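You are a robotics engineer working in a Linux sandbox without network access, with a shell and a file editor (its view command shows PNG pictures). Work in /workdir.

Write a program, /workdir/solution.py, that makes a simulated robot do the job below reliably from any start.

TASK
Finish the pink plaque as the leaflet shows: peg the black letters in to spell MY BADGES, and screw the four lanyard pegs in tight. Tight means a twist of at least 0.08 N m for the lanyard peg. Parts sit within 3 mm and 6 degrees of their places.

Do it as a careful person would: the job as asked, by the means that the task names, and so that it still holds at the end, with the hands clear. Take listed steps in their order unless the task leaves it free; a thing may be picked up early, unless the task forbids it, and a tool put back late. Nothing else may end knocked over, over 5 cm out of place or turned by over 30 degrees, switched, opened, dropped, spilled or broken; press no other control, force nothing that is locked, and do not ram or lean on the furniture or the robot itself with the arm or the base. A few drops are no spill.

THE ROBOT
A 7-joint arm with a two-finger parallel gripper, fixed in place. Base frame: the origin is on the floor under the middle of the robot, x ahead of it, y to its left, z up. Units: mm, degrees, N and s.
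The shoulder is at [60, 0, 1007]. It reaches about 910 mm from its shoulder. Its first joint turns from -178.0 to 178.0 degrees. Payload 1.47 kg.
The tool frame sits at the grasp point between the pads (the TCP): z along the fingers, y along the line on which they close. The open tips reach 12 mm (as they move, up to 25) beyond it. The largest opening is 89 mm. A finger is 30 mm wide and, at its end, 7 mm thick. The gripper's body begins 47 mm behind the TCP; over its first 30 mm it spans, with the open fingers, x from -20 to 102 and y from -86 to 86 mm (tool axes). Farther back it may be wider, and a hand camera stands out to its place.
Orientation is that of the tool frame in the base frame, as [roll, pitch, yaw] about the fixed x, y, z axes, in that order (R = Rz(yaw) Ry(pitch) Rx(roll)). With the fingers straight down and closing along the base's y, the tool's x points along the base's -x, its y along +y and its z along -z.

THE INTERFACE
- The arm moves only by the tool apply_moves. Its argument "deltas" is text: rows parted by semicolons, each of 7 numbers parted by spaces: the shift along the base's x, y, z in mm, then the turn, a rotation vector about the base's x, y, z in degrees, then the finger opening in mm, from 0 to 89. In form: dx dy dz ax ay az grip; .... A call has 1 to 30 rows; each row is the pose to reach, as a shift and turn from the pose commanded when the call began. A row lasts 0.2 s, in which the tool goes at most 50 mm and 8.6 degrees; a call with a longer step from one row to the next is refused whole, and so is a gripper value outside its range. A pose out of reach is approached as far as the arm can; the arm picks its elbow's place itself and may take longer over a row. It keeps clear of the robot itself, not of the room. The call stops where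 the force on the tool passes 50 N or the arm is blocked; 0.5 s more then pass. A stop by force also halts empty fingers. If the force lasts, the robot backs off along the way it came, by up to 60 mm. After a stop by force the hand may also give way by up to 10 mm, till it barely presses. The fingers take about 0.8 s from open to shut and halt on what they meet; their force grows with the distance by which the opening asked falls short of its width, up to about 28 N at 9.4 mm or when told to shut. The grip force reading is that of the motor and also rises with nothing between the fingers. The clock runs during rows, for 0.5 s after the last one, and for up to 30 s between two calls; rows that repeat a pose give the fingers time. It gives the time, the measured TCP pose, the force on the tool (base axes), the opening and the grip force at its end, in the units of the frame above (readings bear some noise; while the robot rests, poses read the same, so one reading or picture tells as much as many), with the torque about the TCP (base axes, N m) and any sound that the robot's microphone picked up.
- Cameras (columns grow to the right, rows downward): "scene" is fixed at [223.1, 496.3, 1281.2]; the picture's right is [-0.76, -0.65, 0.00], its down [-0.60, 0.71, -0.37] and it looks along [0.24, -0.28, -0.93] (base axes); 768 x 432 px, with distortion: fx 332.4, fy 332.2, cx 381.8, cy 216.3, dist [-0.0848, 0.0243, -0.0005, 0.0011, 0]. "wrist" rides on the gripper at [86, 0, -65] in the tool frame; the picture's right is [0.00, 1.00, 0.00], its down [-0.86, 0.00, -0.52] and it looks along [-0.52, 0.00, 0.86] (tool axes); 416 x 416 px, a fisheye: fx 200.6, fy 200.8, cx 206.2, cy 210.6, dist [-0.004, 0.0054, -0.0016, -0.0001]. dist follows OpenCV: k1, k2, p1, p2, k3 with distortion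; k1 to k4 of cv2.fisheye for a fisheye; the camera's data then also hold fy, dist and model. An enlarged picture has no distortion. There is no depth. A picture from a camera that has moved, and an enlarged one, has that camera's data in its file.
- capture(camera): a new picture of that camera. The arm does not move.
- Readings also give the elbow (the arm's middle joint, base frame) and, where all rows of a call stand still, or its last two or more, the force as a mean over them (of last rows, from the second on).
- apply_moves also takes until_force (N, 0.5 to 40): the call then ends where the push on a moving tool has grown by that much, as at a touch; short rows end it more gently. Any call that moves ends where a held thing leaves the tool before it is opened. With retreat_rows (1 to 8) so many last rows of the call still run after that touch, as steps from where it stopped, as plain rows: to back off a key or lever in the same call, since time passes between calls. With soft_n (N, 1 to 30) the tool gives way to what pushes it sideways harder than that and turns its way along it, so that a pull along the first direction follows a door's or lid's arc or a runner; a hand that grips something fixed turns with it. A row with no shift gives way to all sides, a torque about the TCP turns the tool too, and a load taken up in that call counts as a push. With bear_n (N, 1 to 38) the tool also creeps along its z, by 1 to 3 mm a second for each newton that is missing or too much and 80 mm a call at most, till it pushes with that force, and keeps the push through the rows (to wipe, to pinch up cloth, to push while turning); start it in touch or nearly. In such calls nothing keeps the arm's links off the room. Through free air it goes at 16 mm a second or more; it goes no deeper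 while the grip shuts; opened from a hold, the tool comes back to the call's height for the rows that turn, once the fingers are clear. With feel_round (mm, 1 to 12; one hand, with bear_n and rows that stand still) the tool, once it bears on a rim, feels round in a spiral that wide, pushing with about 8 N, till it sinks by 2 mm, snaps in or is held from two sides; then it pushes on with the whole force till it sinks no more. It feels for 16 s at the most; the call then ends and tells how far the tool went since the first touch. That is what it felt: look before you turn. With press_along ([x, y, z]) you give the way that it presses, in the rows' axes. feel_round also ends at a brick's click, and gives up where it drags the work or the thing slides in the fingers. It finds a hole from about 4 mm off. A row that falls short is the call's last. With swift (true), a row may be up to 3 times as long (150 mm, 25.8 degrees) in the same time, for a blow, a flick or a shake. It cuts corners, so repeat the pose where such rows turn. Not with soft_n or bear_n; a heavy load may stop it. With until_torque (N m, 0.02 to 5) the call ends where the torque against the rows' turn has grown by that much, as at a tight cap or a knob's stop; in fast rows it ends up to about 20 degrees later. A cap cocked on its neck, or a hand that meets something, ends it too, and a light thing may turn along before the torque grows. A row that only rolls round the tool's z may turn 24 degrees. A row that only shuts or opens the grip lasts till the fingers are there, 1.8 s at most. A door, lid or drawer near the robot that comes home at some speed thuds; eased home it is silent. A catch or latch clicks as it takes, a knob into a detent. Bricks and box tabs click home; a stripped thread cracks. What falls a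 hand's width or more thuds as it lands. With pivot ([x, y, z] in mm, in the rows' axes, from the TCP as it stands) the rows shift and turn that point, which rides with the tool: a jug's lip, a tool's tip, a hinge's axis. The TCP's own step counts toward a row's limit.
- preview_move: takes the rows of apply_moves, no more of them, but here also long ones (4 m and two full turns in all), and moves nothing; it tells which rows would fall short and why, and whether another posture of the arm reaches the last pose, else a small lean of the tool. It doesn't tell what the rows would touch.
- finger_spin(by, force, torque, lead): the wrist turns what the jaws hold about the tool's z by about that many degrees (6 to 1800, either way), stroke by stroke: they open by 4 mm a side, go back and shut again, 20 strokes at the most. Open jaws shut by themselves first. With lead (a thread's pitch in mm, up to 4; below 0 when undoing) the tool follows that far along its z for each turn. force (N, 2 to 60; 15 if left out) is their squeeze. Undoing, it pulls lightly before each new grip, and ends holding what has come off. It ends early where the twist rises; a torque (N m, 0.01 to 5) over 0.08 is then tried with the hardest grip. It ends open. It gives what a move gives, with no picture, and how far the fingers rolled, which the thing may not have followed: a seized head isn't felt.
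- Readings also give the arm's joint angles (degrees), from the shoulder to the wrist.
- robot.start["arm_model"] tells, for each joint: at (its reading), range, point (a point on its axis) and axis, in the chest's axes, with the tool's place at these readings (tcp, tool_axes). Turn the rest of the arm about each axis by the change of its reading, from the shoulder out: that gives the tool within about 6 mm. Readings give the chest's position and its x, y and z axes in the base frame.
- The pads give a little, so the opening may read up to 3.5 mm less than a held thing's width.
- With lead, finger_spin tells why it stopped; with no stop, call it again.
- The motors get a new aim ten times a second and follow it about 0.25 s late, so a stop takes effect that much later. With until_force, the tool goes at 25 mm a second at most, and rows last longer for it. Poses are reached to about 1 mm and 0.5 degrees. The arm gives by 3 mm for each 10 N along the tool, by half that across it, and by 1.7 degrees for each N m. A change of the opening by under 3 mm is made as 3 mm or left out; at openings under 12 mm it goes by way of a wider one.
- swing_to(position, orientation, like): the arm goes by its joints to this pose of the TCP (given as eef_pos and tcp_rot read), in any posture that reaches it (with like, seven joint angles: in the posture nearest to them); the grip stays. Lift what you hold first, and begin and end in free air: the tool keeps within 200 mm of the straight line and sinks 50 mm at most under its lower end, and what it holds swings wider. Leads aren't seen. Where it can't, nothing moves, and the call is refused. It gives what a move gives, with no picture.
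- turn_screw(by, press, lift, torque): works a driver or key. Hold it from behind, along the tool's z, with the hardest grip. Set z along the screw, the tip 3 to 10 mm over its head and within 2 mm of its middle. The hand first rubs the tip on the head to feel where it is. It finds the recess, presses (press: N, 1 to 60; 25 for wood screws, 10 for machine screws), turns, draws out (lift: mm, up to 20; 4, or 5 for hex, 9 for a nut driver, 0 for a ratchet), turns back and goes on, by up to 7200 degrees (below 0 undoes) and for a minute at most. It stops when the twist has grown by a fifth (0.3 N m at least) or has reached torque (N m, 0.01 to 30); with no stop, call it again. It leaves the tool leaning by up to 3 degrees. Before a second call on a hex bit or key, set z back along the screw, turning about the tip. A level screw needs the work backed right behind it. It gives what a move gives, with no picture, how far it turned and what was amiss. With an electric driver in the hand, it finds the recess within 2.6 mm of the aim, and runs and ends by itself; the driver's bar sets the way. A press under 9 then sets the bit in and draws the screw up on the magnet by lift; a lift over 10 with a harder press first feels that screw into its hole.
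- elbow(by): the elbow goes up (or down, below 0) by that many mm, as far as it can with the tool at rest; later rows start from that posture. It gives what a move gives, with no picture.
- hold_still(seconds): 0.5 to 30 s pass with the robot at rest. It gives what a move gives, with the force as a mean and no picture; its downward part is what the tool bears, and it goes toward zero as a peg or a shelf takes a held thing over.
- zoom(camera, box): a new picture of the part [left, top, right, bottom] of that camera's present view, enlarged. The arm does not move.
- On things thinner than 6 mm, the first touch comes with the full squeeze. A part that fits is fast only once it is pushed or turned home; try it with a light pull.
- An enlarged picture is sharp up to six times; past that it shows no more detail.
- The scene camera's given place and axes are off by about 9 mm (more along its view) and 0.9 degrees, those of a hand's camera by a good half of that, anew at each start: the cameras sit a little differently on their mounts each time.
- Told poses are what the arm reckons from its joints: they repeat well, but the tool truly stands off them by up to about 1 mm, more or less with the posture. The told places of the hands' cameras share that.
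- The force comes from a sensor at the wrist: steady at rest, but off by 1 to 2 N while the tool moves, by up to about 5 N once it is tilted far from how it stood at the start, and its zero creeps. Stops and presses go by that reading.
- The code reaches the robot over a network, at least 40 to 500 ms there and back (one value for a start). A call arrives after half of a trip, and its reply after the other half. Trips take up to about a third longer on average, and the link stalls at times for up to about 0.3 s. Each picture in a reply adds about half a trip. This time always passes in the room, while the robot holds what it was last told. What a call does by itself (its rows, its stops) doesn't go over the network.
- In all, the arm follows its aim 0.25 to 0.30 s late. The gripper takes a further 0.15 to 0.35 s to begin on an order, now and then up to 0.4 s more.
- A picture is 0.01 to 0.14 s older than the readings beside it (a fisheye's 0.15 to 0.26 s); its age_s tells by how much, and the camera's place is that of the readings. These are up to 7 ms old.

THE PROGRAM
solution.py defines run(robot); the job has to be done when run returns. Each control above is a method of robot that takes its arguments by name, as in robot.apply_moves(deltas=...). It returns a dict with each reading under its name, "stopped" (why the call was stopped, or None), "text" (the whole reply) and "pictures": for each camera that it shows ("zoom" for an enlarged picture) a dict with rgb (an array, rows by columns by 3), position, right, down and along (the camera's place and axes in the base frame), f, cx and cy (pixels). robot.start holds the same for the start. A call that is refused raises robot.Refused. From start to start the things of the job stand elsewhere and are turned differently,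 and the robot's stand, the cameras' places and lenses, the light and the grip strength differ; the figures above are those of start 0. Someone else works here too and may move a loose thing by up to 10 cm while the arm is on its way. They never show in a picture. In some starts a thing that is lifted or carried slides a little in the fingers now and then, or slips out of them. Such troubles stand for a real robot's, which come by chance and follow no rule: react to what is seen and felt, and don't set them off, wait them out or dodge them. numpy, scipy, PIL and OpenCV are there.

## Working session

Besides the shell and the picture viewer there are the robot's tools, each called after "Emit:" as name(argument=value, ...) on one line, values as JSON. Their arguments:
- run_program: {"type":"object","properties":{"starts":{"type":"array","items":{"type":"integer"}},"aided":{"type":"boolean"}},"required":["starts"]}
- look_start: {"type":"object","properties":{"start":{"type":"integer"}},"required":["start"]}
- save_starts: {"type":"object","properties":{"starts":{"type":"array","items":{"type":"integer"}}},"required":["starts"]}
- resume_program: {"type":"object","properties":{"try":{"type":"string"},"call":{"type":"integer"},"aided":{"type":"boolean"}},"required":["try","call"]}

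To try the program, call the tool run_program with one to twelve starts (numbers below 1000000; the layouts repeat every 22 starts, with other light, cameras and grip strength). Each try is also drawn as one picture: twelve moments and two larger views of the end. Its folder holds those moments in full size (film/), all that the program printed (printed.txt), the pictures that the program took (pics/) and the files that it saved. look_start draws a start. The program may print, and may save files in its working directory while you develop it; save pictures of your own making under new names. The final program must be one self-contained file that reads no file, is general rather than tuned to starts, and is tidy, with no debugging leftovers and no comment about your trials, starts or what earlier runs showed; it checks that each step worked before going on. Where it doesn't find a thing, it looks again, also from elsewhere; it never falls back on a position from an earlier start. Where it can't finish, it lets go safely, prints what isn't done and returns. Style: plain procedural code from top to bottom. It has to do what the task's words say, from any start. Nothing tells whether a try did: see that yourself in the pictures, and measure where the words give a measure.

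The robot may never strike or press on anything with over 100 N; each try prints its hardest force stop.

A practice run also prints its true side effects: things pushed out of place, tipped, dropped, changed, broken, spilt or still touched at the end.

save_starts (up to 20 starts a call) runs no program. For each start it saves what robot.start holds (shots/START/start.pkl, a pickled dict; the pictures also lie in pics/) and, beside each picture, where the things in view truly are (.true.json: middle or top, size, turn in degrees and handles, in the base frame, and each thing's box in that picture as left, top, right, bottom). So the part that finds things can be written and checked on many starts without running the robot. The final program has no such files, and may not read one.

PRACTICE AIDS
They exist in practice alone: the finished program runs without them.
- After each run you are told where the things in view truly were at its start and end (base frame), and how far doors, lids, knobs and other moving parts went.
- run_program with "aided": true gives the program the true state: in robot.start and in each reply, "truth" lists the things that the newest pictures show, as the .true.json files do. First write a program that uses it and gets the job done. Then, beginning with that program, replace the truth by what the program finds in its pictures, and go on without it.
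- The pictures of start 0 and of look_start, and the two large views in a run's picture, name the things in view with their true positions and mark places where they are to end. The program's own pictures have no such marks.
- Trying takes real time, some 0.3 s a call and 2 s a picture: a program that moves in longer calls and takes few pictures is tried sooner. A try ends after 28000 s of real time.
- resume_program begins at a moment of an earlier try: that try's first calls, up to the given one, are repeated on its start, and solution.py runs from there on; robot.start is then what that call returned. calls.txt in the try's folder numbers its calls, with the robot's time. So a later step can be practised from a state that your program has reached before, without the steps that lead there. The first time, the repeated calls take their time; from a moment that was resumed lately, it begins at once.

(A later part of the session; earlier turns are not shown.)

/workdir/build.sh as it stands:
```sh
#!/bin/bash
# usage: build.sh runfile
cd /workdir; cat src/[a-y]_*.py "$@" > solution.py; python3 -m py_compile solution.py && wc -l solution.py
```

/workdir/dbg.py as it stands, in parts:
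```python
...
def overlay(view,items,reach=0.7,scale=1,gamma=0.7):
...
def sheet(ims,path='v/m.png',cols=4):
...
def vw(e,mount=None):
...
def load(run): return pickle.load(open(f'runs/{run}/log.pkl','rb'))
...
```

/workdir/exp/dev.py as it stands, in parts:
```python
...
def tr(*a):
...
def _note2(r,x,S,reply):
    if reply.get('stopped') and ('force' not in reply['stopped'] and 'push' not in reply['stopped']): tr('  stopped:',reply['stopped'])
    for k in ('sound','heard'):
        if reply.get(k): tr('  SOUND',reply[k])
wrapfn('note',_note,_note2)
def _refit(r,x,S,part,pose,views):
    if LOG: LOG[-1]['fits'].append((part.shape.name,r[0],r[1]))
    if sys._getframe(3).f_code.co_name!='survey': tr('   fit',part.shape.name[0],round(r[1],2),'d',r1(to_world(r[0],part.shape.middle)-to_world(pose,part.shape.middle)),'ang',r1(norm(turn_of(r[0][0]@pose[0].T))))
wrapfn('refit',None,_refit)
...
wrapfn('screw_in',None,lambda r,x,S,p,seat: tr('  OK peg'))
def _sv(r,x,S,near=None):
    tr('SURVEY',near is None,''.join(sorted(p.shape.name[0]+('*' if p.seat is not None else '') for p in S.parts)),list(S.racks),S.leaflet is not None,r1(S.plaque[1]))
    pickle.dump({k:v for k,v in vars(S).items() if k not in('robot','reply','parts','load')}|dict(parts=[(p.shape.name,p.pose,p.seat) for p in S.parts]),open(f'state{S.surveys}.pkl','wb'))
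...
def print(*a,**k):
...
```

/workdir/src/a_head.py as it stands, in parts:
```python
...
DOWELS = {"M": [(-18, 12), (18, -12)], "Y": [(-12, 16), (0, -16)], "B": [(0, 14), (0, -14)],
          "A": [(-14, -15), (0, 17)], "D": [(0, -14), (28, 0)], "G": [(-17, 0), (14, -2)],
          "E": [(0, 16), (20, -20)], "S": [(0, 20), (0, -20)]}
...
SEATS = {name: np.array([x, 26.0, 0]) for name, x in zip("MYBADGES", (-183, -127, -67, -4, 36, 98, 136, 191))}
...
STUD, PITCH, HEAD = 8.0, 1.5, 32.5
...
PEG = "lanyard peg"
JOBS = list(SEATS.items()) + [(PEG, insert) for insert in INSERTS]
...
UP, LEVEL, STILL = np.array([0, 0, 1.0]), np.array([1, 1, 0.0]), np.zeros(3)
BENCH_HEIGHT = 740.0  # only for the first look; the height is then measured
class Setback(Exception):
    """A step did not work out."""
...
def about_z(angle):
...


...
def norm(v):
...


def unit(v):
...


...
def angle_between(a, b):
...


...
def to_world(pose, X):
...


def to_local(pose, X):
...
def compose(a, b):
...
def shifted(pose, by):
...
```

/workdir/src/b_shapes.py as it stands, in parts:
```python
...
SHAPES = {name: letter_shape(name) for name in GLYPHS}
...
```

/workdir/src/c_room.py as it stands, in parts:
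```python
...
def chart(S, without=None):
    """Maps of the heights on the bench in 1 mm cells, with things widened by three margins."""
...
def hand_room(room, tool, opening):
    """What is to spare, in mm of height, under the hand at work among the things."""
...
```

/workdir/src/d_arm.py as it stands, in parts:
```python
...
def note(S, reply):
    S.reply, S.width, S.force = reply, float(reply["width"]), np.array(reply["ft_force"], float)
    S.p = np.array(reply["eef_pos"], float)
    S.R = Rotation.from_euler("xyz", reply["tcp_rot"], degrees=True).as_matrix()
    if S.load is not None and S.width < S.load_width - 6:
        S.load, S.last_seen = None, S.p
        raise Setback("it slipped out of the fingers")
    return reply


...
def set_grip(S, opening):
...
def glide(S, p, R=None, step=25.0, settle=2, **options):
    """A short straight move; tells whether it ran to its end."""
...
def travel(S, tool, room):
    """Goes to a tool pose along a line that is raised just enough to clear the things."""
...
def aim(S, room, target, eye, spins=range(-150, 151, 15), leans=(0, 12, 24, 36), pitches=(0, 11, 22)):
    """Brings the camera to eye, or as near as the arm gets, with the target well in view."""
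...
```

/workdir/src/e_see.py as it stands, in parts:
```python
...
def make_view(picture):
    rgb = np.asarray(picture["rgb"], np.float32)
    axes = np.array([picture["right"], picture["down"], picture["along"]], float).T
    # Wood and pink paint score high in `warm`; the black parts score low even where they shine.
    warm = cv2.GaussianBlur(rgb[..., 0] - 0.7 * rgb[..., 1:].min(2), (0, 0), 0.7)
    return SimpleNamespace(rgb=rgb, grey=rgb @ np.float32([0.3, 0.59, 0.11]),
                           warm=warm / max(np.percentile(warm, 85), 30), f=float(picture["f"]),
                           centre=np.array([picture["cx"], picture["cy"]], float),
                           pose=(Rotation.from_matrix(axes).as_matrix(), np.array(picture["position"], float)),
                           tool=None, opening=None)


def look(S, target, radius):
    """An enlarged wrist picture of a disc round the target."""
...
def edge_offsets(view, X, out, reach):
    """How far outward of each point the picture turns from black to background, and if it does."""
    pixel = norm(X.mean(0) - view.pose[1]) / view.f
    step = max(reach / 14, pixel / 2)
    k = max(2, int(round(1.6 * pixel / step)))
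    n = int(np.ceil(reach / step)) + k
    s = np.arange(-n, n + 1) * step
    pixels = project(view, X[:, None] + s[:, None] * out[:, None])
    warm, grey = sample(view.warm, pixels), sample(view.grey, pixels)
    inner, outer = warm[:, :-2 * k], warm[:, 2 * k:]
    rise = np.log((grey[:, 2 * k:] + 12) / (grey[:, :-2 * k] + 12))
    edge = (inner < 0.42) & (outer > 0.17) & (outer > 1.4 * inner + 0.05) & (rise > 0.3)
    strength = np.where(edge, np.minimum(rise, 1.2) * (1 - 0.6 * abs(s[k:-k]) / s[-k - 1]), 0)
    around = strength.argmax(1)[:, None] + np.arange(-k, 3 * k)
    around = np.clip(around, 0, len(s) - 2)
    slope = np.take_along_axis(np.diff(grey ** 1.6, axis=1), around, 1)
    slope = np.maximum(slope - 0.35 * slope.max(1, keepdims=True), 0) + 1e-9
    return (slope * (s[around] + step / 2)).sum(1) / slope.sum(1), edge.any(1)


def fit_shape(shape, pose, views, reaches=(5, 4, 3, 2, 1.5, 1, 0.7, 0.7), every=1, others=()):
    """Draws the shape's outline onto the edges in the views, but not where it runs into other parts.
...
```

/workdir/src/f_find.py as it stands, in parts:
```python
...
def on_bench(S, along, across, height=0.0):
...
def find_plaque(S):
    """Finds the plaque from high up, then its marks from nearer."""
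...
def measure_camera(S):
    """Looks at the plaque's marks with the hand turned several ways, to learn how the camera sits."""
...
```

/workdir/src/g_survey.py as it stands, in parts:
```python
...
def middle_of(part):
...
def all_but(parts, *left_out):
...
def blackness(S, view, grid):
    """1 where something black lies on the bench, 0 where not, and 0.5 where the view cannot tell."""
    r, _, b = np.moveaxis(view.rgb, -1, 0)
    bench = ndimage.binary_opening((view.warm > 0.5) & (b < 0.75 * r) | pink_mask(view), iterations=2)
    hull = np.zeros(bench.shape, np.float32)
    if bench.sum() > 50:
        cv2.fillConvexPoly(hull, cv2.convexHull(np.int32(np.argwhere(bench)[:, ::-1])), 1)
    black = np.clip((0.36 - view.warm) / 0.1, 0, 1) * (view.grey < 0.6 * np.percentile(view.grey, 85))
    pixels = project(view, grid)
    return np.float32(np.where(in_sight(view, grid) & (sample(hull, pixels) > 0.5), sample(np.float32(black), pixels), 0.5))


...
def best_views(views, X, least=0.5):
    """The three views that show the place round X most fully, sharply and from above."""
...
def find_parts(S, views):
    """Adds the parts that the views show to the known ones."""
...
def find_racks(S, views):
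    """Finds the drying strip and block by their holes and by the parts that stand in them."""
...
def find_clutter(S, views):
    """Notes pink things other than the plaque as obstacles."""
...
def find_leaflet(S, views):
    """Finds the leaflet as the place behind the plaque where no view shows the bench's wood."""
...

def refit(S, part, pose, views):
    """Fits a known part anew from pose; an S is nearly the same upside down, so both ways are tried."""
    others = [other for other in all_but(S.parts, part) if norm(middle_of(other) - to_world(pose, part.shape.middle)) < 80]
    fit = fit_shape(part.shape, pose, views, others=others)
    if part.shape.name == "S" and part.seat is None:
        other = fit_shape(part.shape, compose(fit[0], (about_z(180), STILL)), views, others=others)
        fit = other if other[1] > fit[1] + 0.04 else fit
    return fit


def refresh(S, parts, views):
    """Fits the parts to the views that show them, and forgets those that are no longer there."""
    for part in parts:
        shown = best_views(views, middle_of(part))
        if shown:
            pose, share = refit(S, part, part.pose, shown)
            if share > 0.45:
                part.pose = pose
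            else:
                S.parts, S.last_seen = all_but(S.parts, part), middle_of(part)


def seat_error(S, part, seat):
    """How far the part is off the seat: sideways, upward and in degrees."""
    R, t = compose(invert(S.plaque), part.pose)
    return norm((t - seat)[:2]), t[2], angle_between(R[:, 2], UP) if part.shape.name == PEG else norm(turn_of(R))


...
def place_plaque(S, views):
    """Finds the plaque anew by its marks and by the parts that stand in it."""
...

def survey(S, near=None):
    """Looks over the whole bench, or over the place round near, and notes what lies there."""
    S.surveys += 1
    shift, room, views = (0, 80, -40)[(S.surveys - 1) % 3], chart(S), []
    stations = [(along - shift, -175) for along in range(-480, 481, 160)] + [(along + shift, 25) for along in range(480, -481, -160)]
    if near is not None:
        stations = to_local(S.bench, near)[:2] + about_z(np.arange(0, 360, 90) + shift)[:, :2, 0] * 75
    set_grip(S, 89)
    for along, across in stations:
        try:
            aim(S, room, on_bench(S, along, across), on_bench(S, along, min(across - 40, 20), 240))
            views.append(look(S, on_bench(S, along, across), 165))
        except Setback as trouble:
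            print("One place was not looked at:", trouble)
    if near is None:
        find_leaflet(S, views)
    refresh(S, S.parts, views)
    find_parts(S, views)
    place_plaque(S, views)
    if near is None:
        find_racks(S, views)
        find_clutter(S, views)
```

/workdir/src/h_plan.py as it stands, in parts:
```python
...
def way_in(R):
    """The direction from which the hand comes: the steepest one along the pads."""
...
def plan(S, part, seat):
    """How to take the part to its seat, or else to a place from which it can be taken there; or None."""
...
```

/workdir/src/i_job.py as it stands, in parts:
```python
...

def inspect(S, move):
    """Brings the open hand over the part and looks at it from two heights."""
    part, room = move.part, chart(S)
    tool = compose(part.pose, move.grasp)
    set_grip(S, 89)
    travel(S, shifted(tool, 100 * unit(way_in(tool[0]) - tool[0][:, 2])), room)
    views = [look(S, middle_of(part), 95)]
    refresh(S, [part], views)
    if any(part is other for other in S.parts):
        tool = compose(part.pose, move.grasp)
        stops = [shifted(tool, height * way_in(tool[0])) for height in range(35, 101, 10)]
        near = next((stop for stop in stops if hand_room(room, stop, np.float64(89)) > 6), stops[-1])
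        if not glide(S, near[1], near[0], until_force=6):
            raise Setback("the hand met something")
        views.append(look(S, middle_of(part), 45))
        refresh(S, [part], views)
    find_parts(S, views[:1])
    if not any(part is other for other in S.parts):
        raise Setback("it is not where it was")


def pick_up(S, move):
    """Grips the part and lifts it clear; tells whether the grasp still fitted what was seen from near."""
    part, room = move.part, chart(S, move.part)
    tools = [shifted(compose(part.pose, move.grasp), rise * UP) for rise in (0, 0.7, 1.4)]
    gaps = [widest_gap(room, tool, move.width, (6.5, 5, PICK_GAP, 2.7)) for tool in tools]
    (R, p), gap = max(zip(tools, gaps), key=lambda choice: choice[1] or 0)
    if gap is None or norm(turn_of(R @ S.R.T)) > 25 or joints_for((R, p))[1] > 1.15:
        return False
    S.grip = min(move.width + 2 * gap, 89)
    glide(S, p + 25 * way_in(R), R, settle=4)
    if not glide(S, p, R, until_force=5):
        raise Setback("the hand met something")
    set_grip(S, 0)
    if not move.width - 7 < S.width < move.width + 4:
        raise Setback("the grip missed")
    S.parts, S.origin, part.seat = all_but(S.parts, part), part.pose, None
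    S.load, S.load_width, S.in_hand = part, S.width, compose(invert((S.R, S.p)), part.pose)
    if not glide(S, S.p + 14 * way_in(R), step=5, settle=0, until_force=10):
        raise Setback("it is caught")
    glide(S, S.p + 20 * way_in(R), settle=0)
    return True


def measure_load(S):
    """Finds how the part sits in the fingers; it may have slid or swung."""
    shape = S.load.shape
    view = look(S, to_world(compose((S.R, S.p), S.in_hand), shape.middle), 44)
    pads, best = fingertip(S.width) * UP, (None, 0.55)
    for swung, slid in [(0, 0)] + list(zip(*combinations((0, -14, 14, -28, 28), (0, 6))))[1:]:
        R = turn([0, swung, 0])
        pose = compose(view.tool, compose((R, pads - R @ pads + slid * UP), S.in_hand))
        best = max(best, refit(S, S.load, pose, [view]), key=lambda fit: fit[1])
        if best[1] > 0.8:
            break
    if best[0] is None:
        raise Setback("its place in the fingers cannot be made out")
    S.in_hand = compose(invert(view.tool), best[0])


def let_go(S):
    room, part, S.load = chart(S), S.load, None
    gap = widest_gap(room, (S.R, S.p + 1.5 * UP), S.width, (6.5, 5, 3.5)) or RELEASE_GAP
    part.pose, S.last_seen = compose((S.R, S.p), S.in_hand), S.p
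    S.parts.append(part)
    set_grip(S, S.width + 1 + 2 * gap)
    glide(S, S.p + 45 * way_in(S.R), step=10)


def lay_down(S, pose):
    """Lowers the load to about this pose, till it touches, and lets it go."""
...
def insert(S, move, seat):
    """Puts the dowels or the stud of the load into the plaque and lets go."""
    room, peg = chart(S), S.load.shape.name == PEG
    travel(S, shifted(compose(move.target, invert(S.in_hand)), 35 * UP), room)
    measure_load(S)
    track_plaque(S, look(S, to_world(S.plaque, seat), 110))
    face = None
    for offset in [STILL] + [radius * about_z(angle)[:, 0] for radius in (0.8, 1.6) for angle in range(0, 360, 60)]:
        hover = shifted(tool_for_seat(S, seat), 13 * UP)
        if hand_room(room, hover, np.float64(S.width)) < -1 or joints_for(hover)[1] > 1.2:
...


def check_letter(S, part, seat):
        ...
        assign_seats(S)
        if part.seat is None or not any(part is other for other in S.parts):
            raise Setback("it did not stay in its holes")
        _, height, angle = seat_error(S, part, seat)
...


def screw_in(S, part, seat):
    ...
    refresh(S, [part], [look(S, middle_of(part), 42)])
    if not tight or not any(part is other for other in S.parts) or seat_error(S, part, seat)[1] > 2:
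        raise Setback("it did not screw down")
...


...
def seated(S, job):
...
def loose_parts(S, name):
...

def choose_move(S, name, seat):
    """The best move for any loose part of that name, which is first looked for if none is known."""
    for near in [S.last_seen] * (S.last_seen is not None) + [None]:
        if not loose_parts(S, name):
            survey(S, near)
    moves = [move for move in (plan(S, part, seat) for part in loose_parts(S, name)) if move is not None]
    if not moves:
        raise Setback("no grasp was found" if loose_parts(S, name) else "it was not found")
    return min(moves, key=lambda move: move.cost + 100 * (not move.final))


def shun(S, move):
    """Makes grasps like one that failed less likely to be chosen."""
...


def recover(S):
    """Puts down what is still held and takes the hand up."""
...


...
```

```bash
cd /workdir && export OMP_NUM_THREADS=1 OPENBLAS_NUM_THREADS=1 && cat core.py && cat > show.py <<'E'
# usage: show.py run:idx[,idx] ...   (idx as in the trace's #N)
import sys
from dbg import *
ims=[]
for a in sys.argv[1:]:
    run,ks=a.split(':'); L=load(run)[0]
    for k in map(int,ks.split(',')):
        e=L[k-1]; v=vw(e)
        best={}
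        for n,p,s in e['fits']:
            if s>best.get(n,(0,-1))[1]: best[n]=(p,s)
        im=overlay(v,[(SHAPES[n],p) for n,(p,s) in best.items() if s>0],scale=1)
        cv2.putText(im,f"{run[4:]} #{k} {e['tag']} "+' '.join(f'{s:.2f}' for p,s in best.values()),(3,14),0,0.45,(0,0,255),1); ims.append(cv2.resize(im,(440,440)))
sheet(ims)
E
python3 show.py 013_start3:23,24,120,123 013_start21:83,85,99,108 013_start6:67,74,76,37
```

```text
import glob,os
_d=os.path.dirname(os.path.abspath(__file__))
exec(compile(''.join(open(f).read() for f in sorted(glob.glob(_d+'/src/[a-y]_*.py'))),'core_cat','exec'))
```

View /workdir/v/m.png

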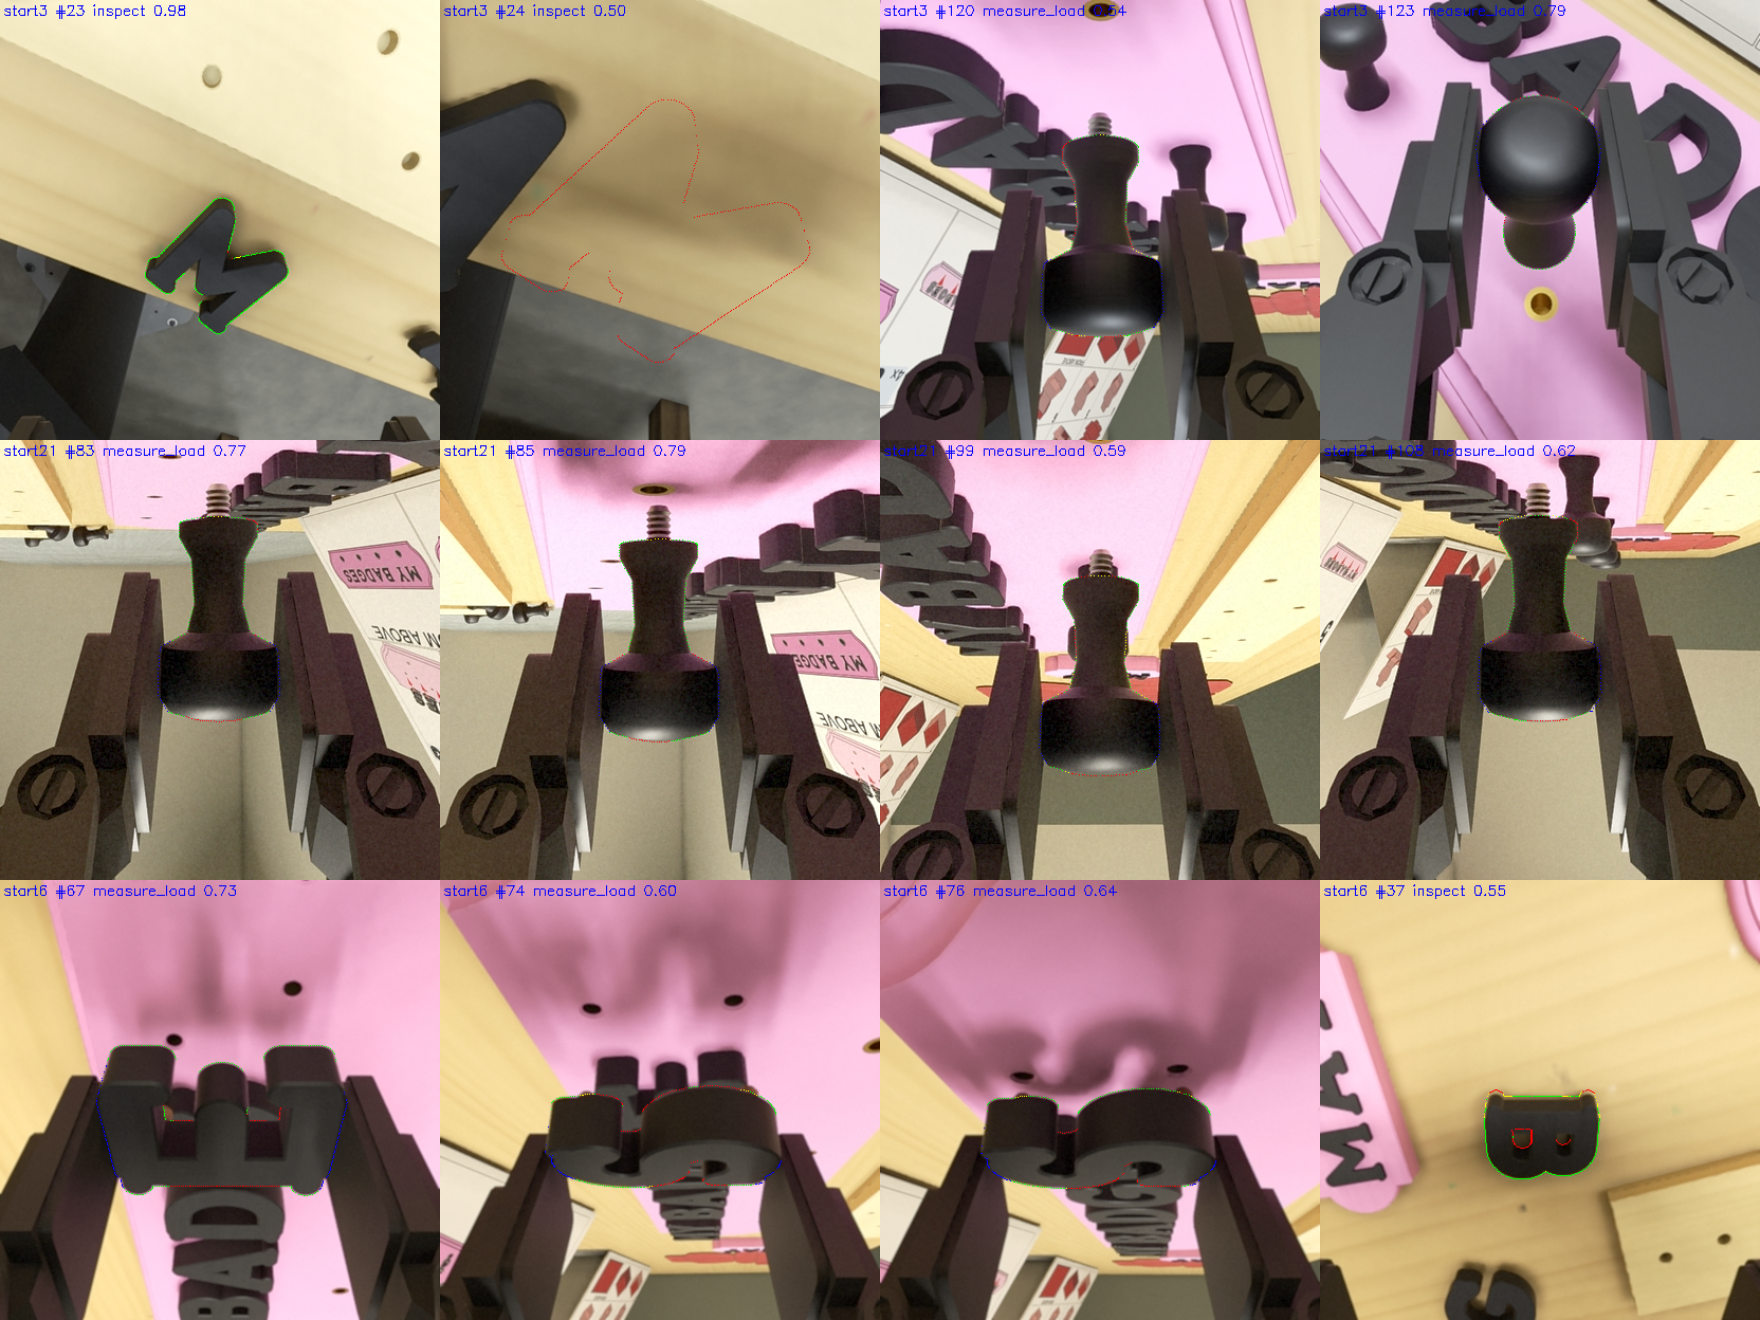

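```bash
cd /workdir && export OMP_NUM_THREADS=1 OPENBLAS_NUM_THREADS=1 && cp -r src old/src_013 && python3 - <<'E'
import re
def sub(path,a,b):
    s=open(path).read(); assert s.count(a)==1,(path,a,s.count(a)); open(path,'w').write(s.replace(a,b))
sub('src/e_see.py','''    return SimpleNamespace(rgb=rgb, grey=rgb @ np.float32([0.3, 0.59, 0.11]),
                           warm=''','''    grey = rgb @ np.float32([0.3, 0.59, 0.11])
    return SimpleNamespace(rgb=rgb, grey=grey, bright=np.percentile(grey, 85),
                           warm=''')
sub('src/e_see.py','''    edge = (inner < 0.42) & (outer > 0.17) & (outer > 1.4 * inner + 0.05) & (rise > 0.3)
''','''    onto_bench = (outer > 0.17) & (outer > 1.4 * inner + 0.05) & (rise > 0.3)
    edge = (inner < 0.42) & (onto_bench | (grey[:, 2 * k:] > 0.55 * view.bright) & (rise > 0.75))
''')
sub('src/g_survey.py','0.6 * np.percentile(view.grey, 85))','0.6 * view.bright)')
E
cat > t11.py <<'E'
import sys
from dbg import *
for run in sys.argv[1:]:
    L=load(run)[0]; st=pickle.load(open(f'runs/{run}/state1.pkl','rb')); seated=[]
    for k,e in enumerate(L,1):
        if e['tag'] in('check_letter','screw_in') and e['fits']:
            n,p,s=e['fits'][-1]; seated=[o for o in seated if norm(o.pose[1]-p[1])>15]+[SimpleNamespace(shape=SHAPES[n],pose=p)]
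        if e['tag']!='measure_load': continue
        n,p,s=max(e['fits'],key=lambda f:f[2]); v=vw(e); out=[]
        for oth in ([o for o in seated if norm(o.pose[1]-p[1])<80],seated):
            q,s2=fit_shape(SHAPES[n],p,[v],others=oth); X=np.array([[0,0,-8.]]) if n==PEG else np.array([(x,y,-8.) for x,y in DOWELS[n]])
            out.append((round(s2,2),np.round(abs(to_world(q,X)-to_world(p,X)).max(0),1).tolist()))
        if s<0.85 or out[1][0]<0.85: print(run[4:],k,n[0],round(s,2),out)
E
python3 t11.py 013_start3 013_start6 013_start21
```

```text
start3 120 l 0.54 [(np.float64(0.54), [0.0, 0.0, 0.0]), (np.float64(0.77), [0.2, 0.6, 0.0])]
start3 123 l 0.79 [(np.float64(0.79), [0.0, 0.0, 0.0]), (np.float64(0.96), [0.0, 0.0, 0.0])]
start3 130 l 0.7 [(np.float64(0.7), [0.0, 0.0, 0.0]), (np.float64(0.94), [0.0, 0.0, 0.1])]
start6 67 E 0.73 [(np.float64(0.73), [0.0, 0.0, 0.0]), (np.float64(1.0), [0.0, 0.0, 0.0])]
start6 74 S 0.6 [(np.float64(0.6), [0.0, 0.0, 0.0]), (np.float64(0.89), [0.0, 0.0, 0.0])]
start6 76 S 0.64 [(np.float64(0.64), [0.0, 0.0, 0.0]), (np.float64(0.93), [0.0, 0.0, 0.0])]
start21 60 G 0.73 [(np.float64(0.73), [0.0, 0.0, 0.0]), (np.float64(1.0), [0.0, 0.0, 0.0])]
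start21 83 l 0.77 [(np.float64(0.77), [0.0, 0.0, 0.0]), (np.float64(0.47), [1.3, 1.0, 0.0])]
start21 85 l 0.79 [(np.float64(0.78), [0.0, 0.0, 0.0]), (np.float64(0.75), [0.0, 0.1, 0.0])]
start21 90 l 0.74 [(np.float64(0.75), [0.0, 0.0, 0.0]), (np.float64(0.75), [0.0, 0.0, 0.0])]
start21 92 l 0.74 [(np.float64(0.74), [0.0, 0.0, 0.0]), (np.float64(0.74), [0.0, 0.0, 0.0])]
start21 99 l 0.59 [(np.float64(0.59), [0.0, 0.0, 0.0]), (np.float64(0.66), [0.0, 0.0, 0.0])]
start21 101 l 0.8 [(np.float64(0.8), [0.0, 0.0, 0.0]), (np.float64(0.8), [0.0, 0.0, 0.0])]
start21 108 l 0.62 [(np.float64(0.62), [0.0, 0.0, 0.0]), (np.float64(0.72), [0.2, 0.2, 0.1])]
start21 110 l 0.7 [(np.float64(0.69), [0.0, 0.1, 0.0]), (np.float64(0.68), [0.1, 0.1, 0.0])]
```

```bash
cd /workdir && export OMP_NUM_THREADS=1 OPENBLAS_NUM_THREADS=1 && python3 - <<'E'
from dbg import *
ims=[]
for run,k in (('013_start21',85),('013_start21',92),('013_start21',110)):
    e=load(run)[0][k-1]; v=vw(e); n,p,s=max(e['fits'],key=lambda f:f[2])
    im=overlay(v,[(SHAPES[n],p)],scale=2); h,w=im.shape[:2]; ims.append(im[int(.05*h):int(.72*h),int(.28*w):int(.72*w)])
    print(v.grey.shape, angle_between(to_local(p,v.pose[1])-HEAD*UP,UP))
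sheet(ims)
E
```

```text
(416, 416) 96.71055062925531
(416, 416) 83.07599127387476
(416, 416) 97.25149555861101
```

View /workdir/v/m.png

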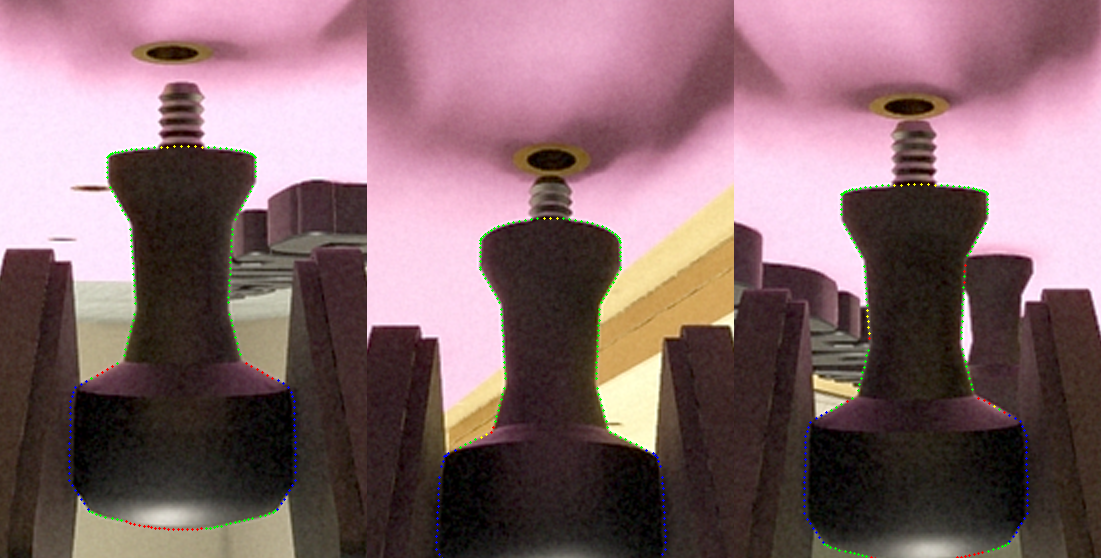

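```bash
cd /workdir && export OMP_NUM_THREADS=1 OPENBLAS_NUM_THREADS=1 && cat > ed.py <<'E'
def sub(path,a,b):
    path='/workdir/'+path; s=open(path).read(); assert s.count(a)==1,(path,a,s.count(a)); open(path,'w').write(s.replace(a,b))
def cut(path,start,end,new):
    """replace from the line starting with start up to (not including) end (None: end of file)"""
    path='/workdir/'+path; s=open(path).read(); assert s.count(start)==1,(start,s.count(start)); i=s.index(start); j=len(s) if end is None else s.index(end,i+1)
    open(path,'w').write(s[:i]+new+s[j:])
E
python3 - <<'E'
from ed import *
cut('src/g_survey.py','def refit(','def seat_error','''def refit(S, part, pose, views):
    """Fits a known part anew from pose; an S is nearly the same upside down, so both ways are tried."""
    others = all_but(S.parts, part)
    fit = fit_shape(part.shape, pose, views, others=others)
    if part.shape.name == "S" and part is not S.load:
        other = fit_shape(part.shape, compose(fit[0], (about_z(180), STILL)), views, others=others)
        fit = other if other[1] > fit[1] + 0.04 else fit
    return fit


def is_known(S, part):
    return any(part is other for other in S.parts)


def refresh(S, parts, views):
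    """Fits the parts to the views that show them, and forgets those that are no longer there."""
    for part in parts:
        shown = best_views(views, middle_of(part))
        if shown:
            pose, share = refit(S, part, part.pose, shown)
            if share > 0.45:
                part.pose = pose
            else:
                S.parts = all_but(S.parts, part)


''')
cut('src/g_survey.py','def survey(',None,'''def survey(S, stations):
    """Looks at places on the bench from above and notes what lies there; returns the views."""
    room, views = chart(S), []
    set_grip(S, 89)
    for along, across in stations:
        try:
            aim(S, room, on_bench(S, along, across), on_bench(S, along, min(across - 40, 20), 240))
            views.append(look(S, on_bench(S, along, across), 165))
        except Setback as trouble:
            print(f"One place was not looked at: {trouble}.")
    if len(views) >= 10:
        find_leaflet(S, views)
    refresh(S, S.parts, views)
    find_parts(S, views)
    place_plaque(S, views)
    S.surveys += 1
    return views


def survey_bench(S):
    """Looks over the whole bench, from other places each time."""
    shift = (0, 80, -40, 40, -80)[S.surveys % 5]
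    views = survey(S, [(along - shift, -175) for along in range(-480, 481, 160)]
                   + [(along + shift, 25) for along in range(480, -481, -160)])
    find_racks(S, views)
    find_clutter(S, views)


def survey_round(S, X):
    survey(S, to_local(S.bench, X)[:2] + about_z(np.arange(0, 360, 90) + 35 * S.surveys)[:, :2, 0] * 75)


def survey_plaque(S):
    survey(S, [to_local(S.bench, to_world(S.plaque, np.array([x, 0, 0])))[:2] for x in (210, 70, -70, -210)])


''')
sub('src/d_arm.py','S.load, S.last_seen = None, S.p','S.load = None')
f='src/i_job.py'
cut(f,'def inspect(','def pick_up','''def inspect(S, move):
    """Brings the open hand over the part and looks at it from two heights."""
    part, room = move.part, chart(S)
    tool = compose(part.pose, move.grasp)
    set_grip(S, 89)
    travel(S, shifted(tool, 100 * unit(way_in(tool[0]) - tool[0][:, 2])), room)
    far = look(S, middle_of(part), 95)
    refresh(S, [part], [far])
    if not is_known(S, part):
        raise Setback("it is not where it was")
    find_parts(S, [far])
    tool = compose(part.pose, move.grasp)
    stops = [shifted(tool, height * way_in(tool[0])) for height in range(35, 101, 10)]
    stop = next((stop for stop in stops if hand_room(room, stop, np.float64(89)) > 6), stops[-1])
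    if not glide(S, stop[1], stop[0], until_force=6):
        raise Setback("the hand met something")
    near = look(S, middle_of(part), 45)
    refresh(S, [part], [far, near])
    if not is_known(S, part) or fit_shape(part.shape, part.pose, [near], (1,), others=all_but(S.parts, part))[1] < 0.3:
        S.parts = all_but(S.parts, part)
        raise Setback("it is not where it was")


''')
sub(f,'part.pose, S.last_seen = compose((S.R, S.p), S.in_hand), S.p','part.pose = compose((S.R, S.p), S.in_hand)')
sub(f,'(None, 0.55)','(None, 0.45)')
sub(f,'        if best[1] > 0.8:','        if best[1] > 0.72:')
sub(f,'''    face = None
    for offset in [STILL] + [radius * about_z(angle)[:, 0] for radius in (0.8, 1.6) for angle in range(0, 360, 60)]:
''','''    face, ring = None, about_z(np.arange(0, 360, 60))[:, :, 0] * (1.2 if peg else 0.8)
    for offset in [STILL, *ring, *(2 * ring)]:
''')
sub(f,"        if part.seat is None or not any(part is other for other in S.parts):\n            raise Setback(\"it did not stay in its holes\")","        if part.seat is None or not is_known(S, part):\n            raise Setback(\"it did not stay in its holes\")")
sub(f,"    if part.seat is None or not any(part is other for other in S.parts):\n        raise Setback(\"it did not stay in its insert\")","    if part.seat is None or not is_known(S, part):\n        raise Setback(\"it did not stay in its insert\")")
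sub(f,"not any(part is other for other in S.parts) or seat_error","not is_known(S, part) or seat_error")
cut(f,'def choose_move','def shun','''def choose_move(S, name, seat):
    """The best move for any loose part of that name, which is first looked for if none is known."""
    if not loose_parts(S, name):
        survey_bench(S)
    moves = [move for move in (plan(S, part, seat) for part in loose_parts(S, name)) if move is not None]
    if not moves:
        raise Setback("no grasp was found" if loose_parts(S, name) else "it was not found")
    return min(moves, key=lambda move: move.cost + 100 * (not move.final))


''')
cut(f,'def recover',None,'''def free_hand(S):
    """Puts down what is still held, where it came from or else below the hand, and takes the hand up."""
    for back in (True, False):
        try:
            if S.load is not None:
                glide(S, S.p + 15 * UP)
                lay_down(S, S.origin if back else compose((S.R, S.p - 60 * UP), S.in_hand))
        except (Setback, S.robot.Refused) as trouble:
            print(f"While putting it down: {trouble}.")
    if S.load is not None:
        let_go(S)
    if S.grip < S.width - 3:
        set_grip(S, S.width + 8)
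    if S.p[2] < S.table + 100:
        glide(S, S.p + 50 * way_in(S.R))


def do_job(S, job):
    """Seats one part; after each setback it looks round and tries again. Tells whether it worked."""
    name, seat = JOBS[job]
    setbacks = 0
    for _ in range(12):
        move = None
        try:
            if seated(S, job) is None:
                move = choose_move(S, name, seat)
                inspect(S, move)
                if not pick_up(S, move):
                    continue
                if not move.final:
                    lay_down(S, move.target)
                    continue
                insert(S, move, seat)
                move.part.seat = job
            (screw_in if name == PEG else check_letter)(S, seated(S, job), seat)
            return True
        except (Setback, S.robot.Refused) as trouble:
            print(f"Setback with the {name}: {trouble}.")
        setbacks, place = setbacks + 1, S.p
        free_hand(S)
        if move is not None:
            shun(S, move)
        if setbacks == 6:
            break
        if setbacks % 3:
            survey_round(S, place)
        else:
            survey_bench(S)
    return False


def is_home(S, job):
    part = seated(S, job)
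    return part is not None and np.all(np.array(seat_error(S, part, JOBS[job][1])) < (2.5, 2.5, 5))


def get_bearings(S):
    for attempt in range(3):
        try:
            find_plaque(S)
            measure_camera(S)
            return survey_bench(S)
        except (Setback, S.robot.Refused) as trouble:
            print(f"Setback while looking round: {trouble}.")
    return None


def run(robot):
    S = SimpleNamespace(robot=robot, grip=89.0, mount=np.zeros(6), table=BENCH_HEIGHT, plaque=None, bench=None,
                        leaflet=None, racks={}, parts=[], clutter=[], load=None, origin=None, surveys=0, shunned={})
    note(S, robot.start)
    get_bearings(S)
    letters, pegs, done = range(len(SEATS)), range(len(SEATS), len(JOBS)), set()
    for _ in range(3 if S.surveys else 0):
        for job in [*letters, *letters, *pegs]:
            if job not in done and do_job(S, job):
                done.add(job)
        survey_plaque(S)
        done = {job for job in done if is_home(S, job)}
        if len(done) == len(JOBS):
            break
    free_hand(S)
    missing = [name for job, (name, _) in enumerate(JOBS) if job not in done]
    print("Not done: " + ", ".join(missing) if missing else "All letters are in and all pegs are tight.")
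''')
s=open('exp/dev.py').read()
s=s.replace('5400','12000').replace("def _sv(r,x,S,near=None):","def _sv(r,x,S,st):").replace("tr('SURVEY',near is None,","tr('SURVEY',len(st),").replace("if sys._getframe(3).f_code.co_name!='survey'","if sys._getframe(3).f_code.co_name!='survey' or r[1]<0.6")
open('exp/dev.py','w').write(s)
E
./build.sh exp/dev.py; grep -n "last_seen" src/*.py; grep -n "sound\|microph" -i runs/00*/printed.txt | head -3
```

```text
1643 solution.py
```

```bash
cd /workdir && python3 - <<'E'
from ed import *
sub('exp/dev.py',"""    for k in ('sound','heard'):
        if reply.get(k): tr('  SOUND',reply[k])
""","""    for l in str(reply.get('text','')).splitlines():
        if any(w in l.lower() for w in ('sound','heard','thud','crack','click','left the','slip')): tr('  SOUND',l[:200])
""")
E
./build.sh exp/dev.py; cat > tv.sh <<'E'
#!/bin/bash
# condensed view of traces: only the unusual lines
for d in "$@"; do echo "== $d $(tail -1 runs/$d/trace.txt)"; awk '/PRINT|SOUND|Trace|Error|File|picked False|DETOUR/ {print; next} /SURVEY/ {if (n++ || $6!="ABDEGMSYllll" || $0 !~ /strip., .block.. True/) print; next} /stopped:/ && !/twist/ {print} /touch \[/ && !/\[0.0, 0.0, 0.0\]/ {split($0,a,/[\[,]/); if (a[3]^2+a[4]^2<20) print} / plaque \[/ {split($0,a,/[\[,]/); if (a[3]^2+a[4]^2>2.5) print}' runs/$d/trace.txt | grep -v "SURVEY 4 A\*B\*D\*E\*G\*M\*S\*Y\*l\*l\*l\*l\* \|All letters" | cut -c1-165; done
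E
chmod +x tv.sh; ./tv.sh 013_start3 | head -20
```

```text
1643 solution.py
== 013_start3 [1422s #134 c591] real 2018
[136s #24 c77] PRINT Setback with M: the hand met something.
[200s #38 c121] SURVEY True ABDEGMSYllll ['strip', 'block'] True [616.8, 357.8, 758.8]
[291s #51 c173]   touch [0.8, 0.0, 0.0] -> 0.24 F [0.2, 0.0, 0.5]
[376s #67 c222] MOVE D DETOUR at [816.0, 101.0, 752.0] tilt 13.0 cost 2.3 w 51.6 theta 90.0 pitch 32.0 roll 0.0 q [2.0, 65.0, 0.0, 56.0, 33.0, 47.0, -50.0]
[464s #75 c270]   touch [0.8, 0.0, 0.0] -> 7.26 F [-0.2, 0.1, -0.1]
[474s #76 c278]   touch [0.4, 0.7, 0.0] -> 7.07 F [0.1, 0.4, -0.3]
[484s #77 c286]   touch [-0.4, 0.7, 0.0] -> 7.1 F [0.5, -0.2, -0.1]
[493s #78 c293]   touch [-0.8, 0.0, 0.0] -> 0.41 F [0.3, 0.2, 0.0]
[585s #94 c346] MOVE S DETOUR at [412.0, 606.0, 754.0] tilt 2.0 cost -1.3 w 51.4 theta 80.0 pitch 0.0 roll 0.0 q [59.0, 58.0, 0.0, 61.0, 2.0, 60.0, -28.0]
[1039s #120 c488] PRINT Setback with lanyard peg: its place in the fingers cannot be made out.
[1422s #134 c591] PRINT done [0, 1, 2, 3, 4, 5, 6, 7, 8, 9, 10, 11]
```

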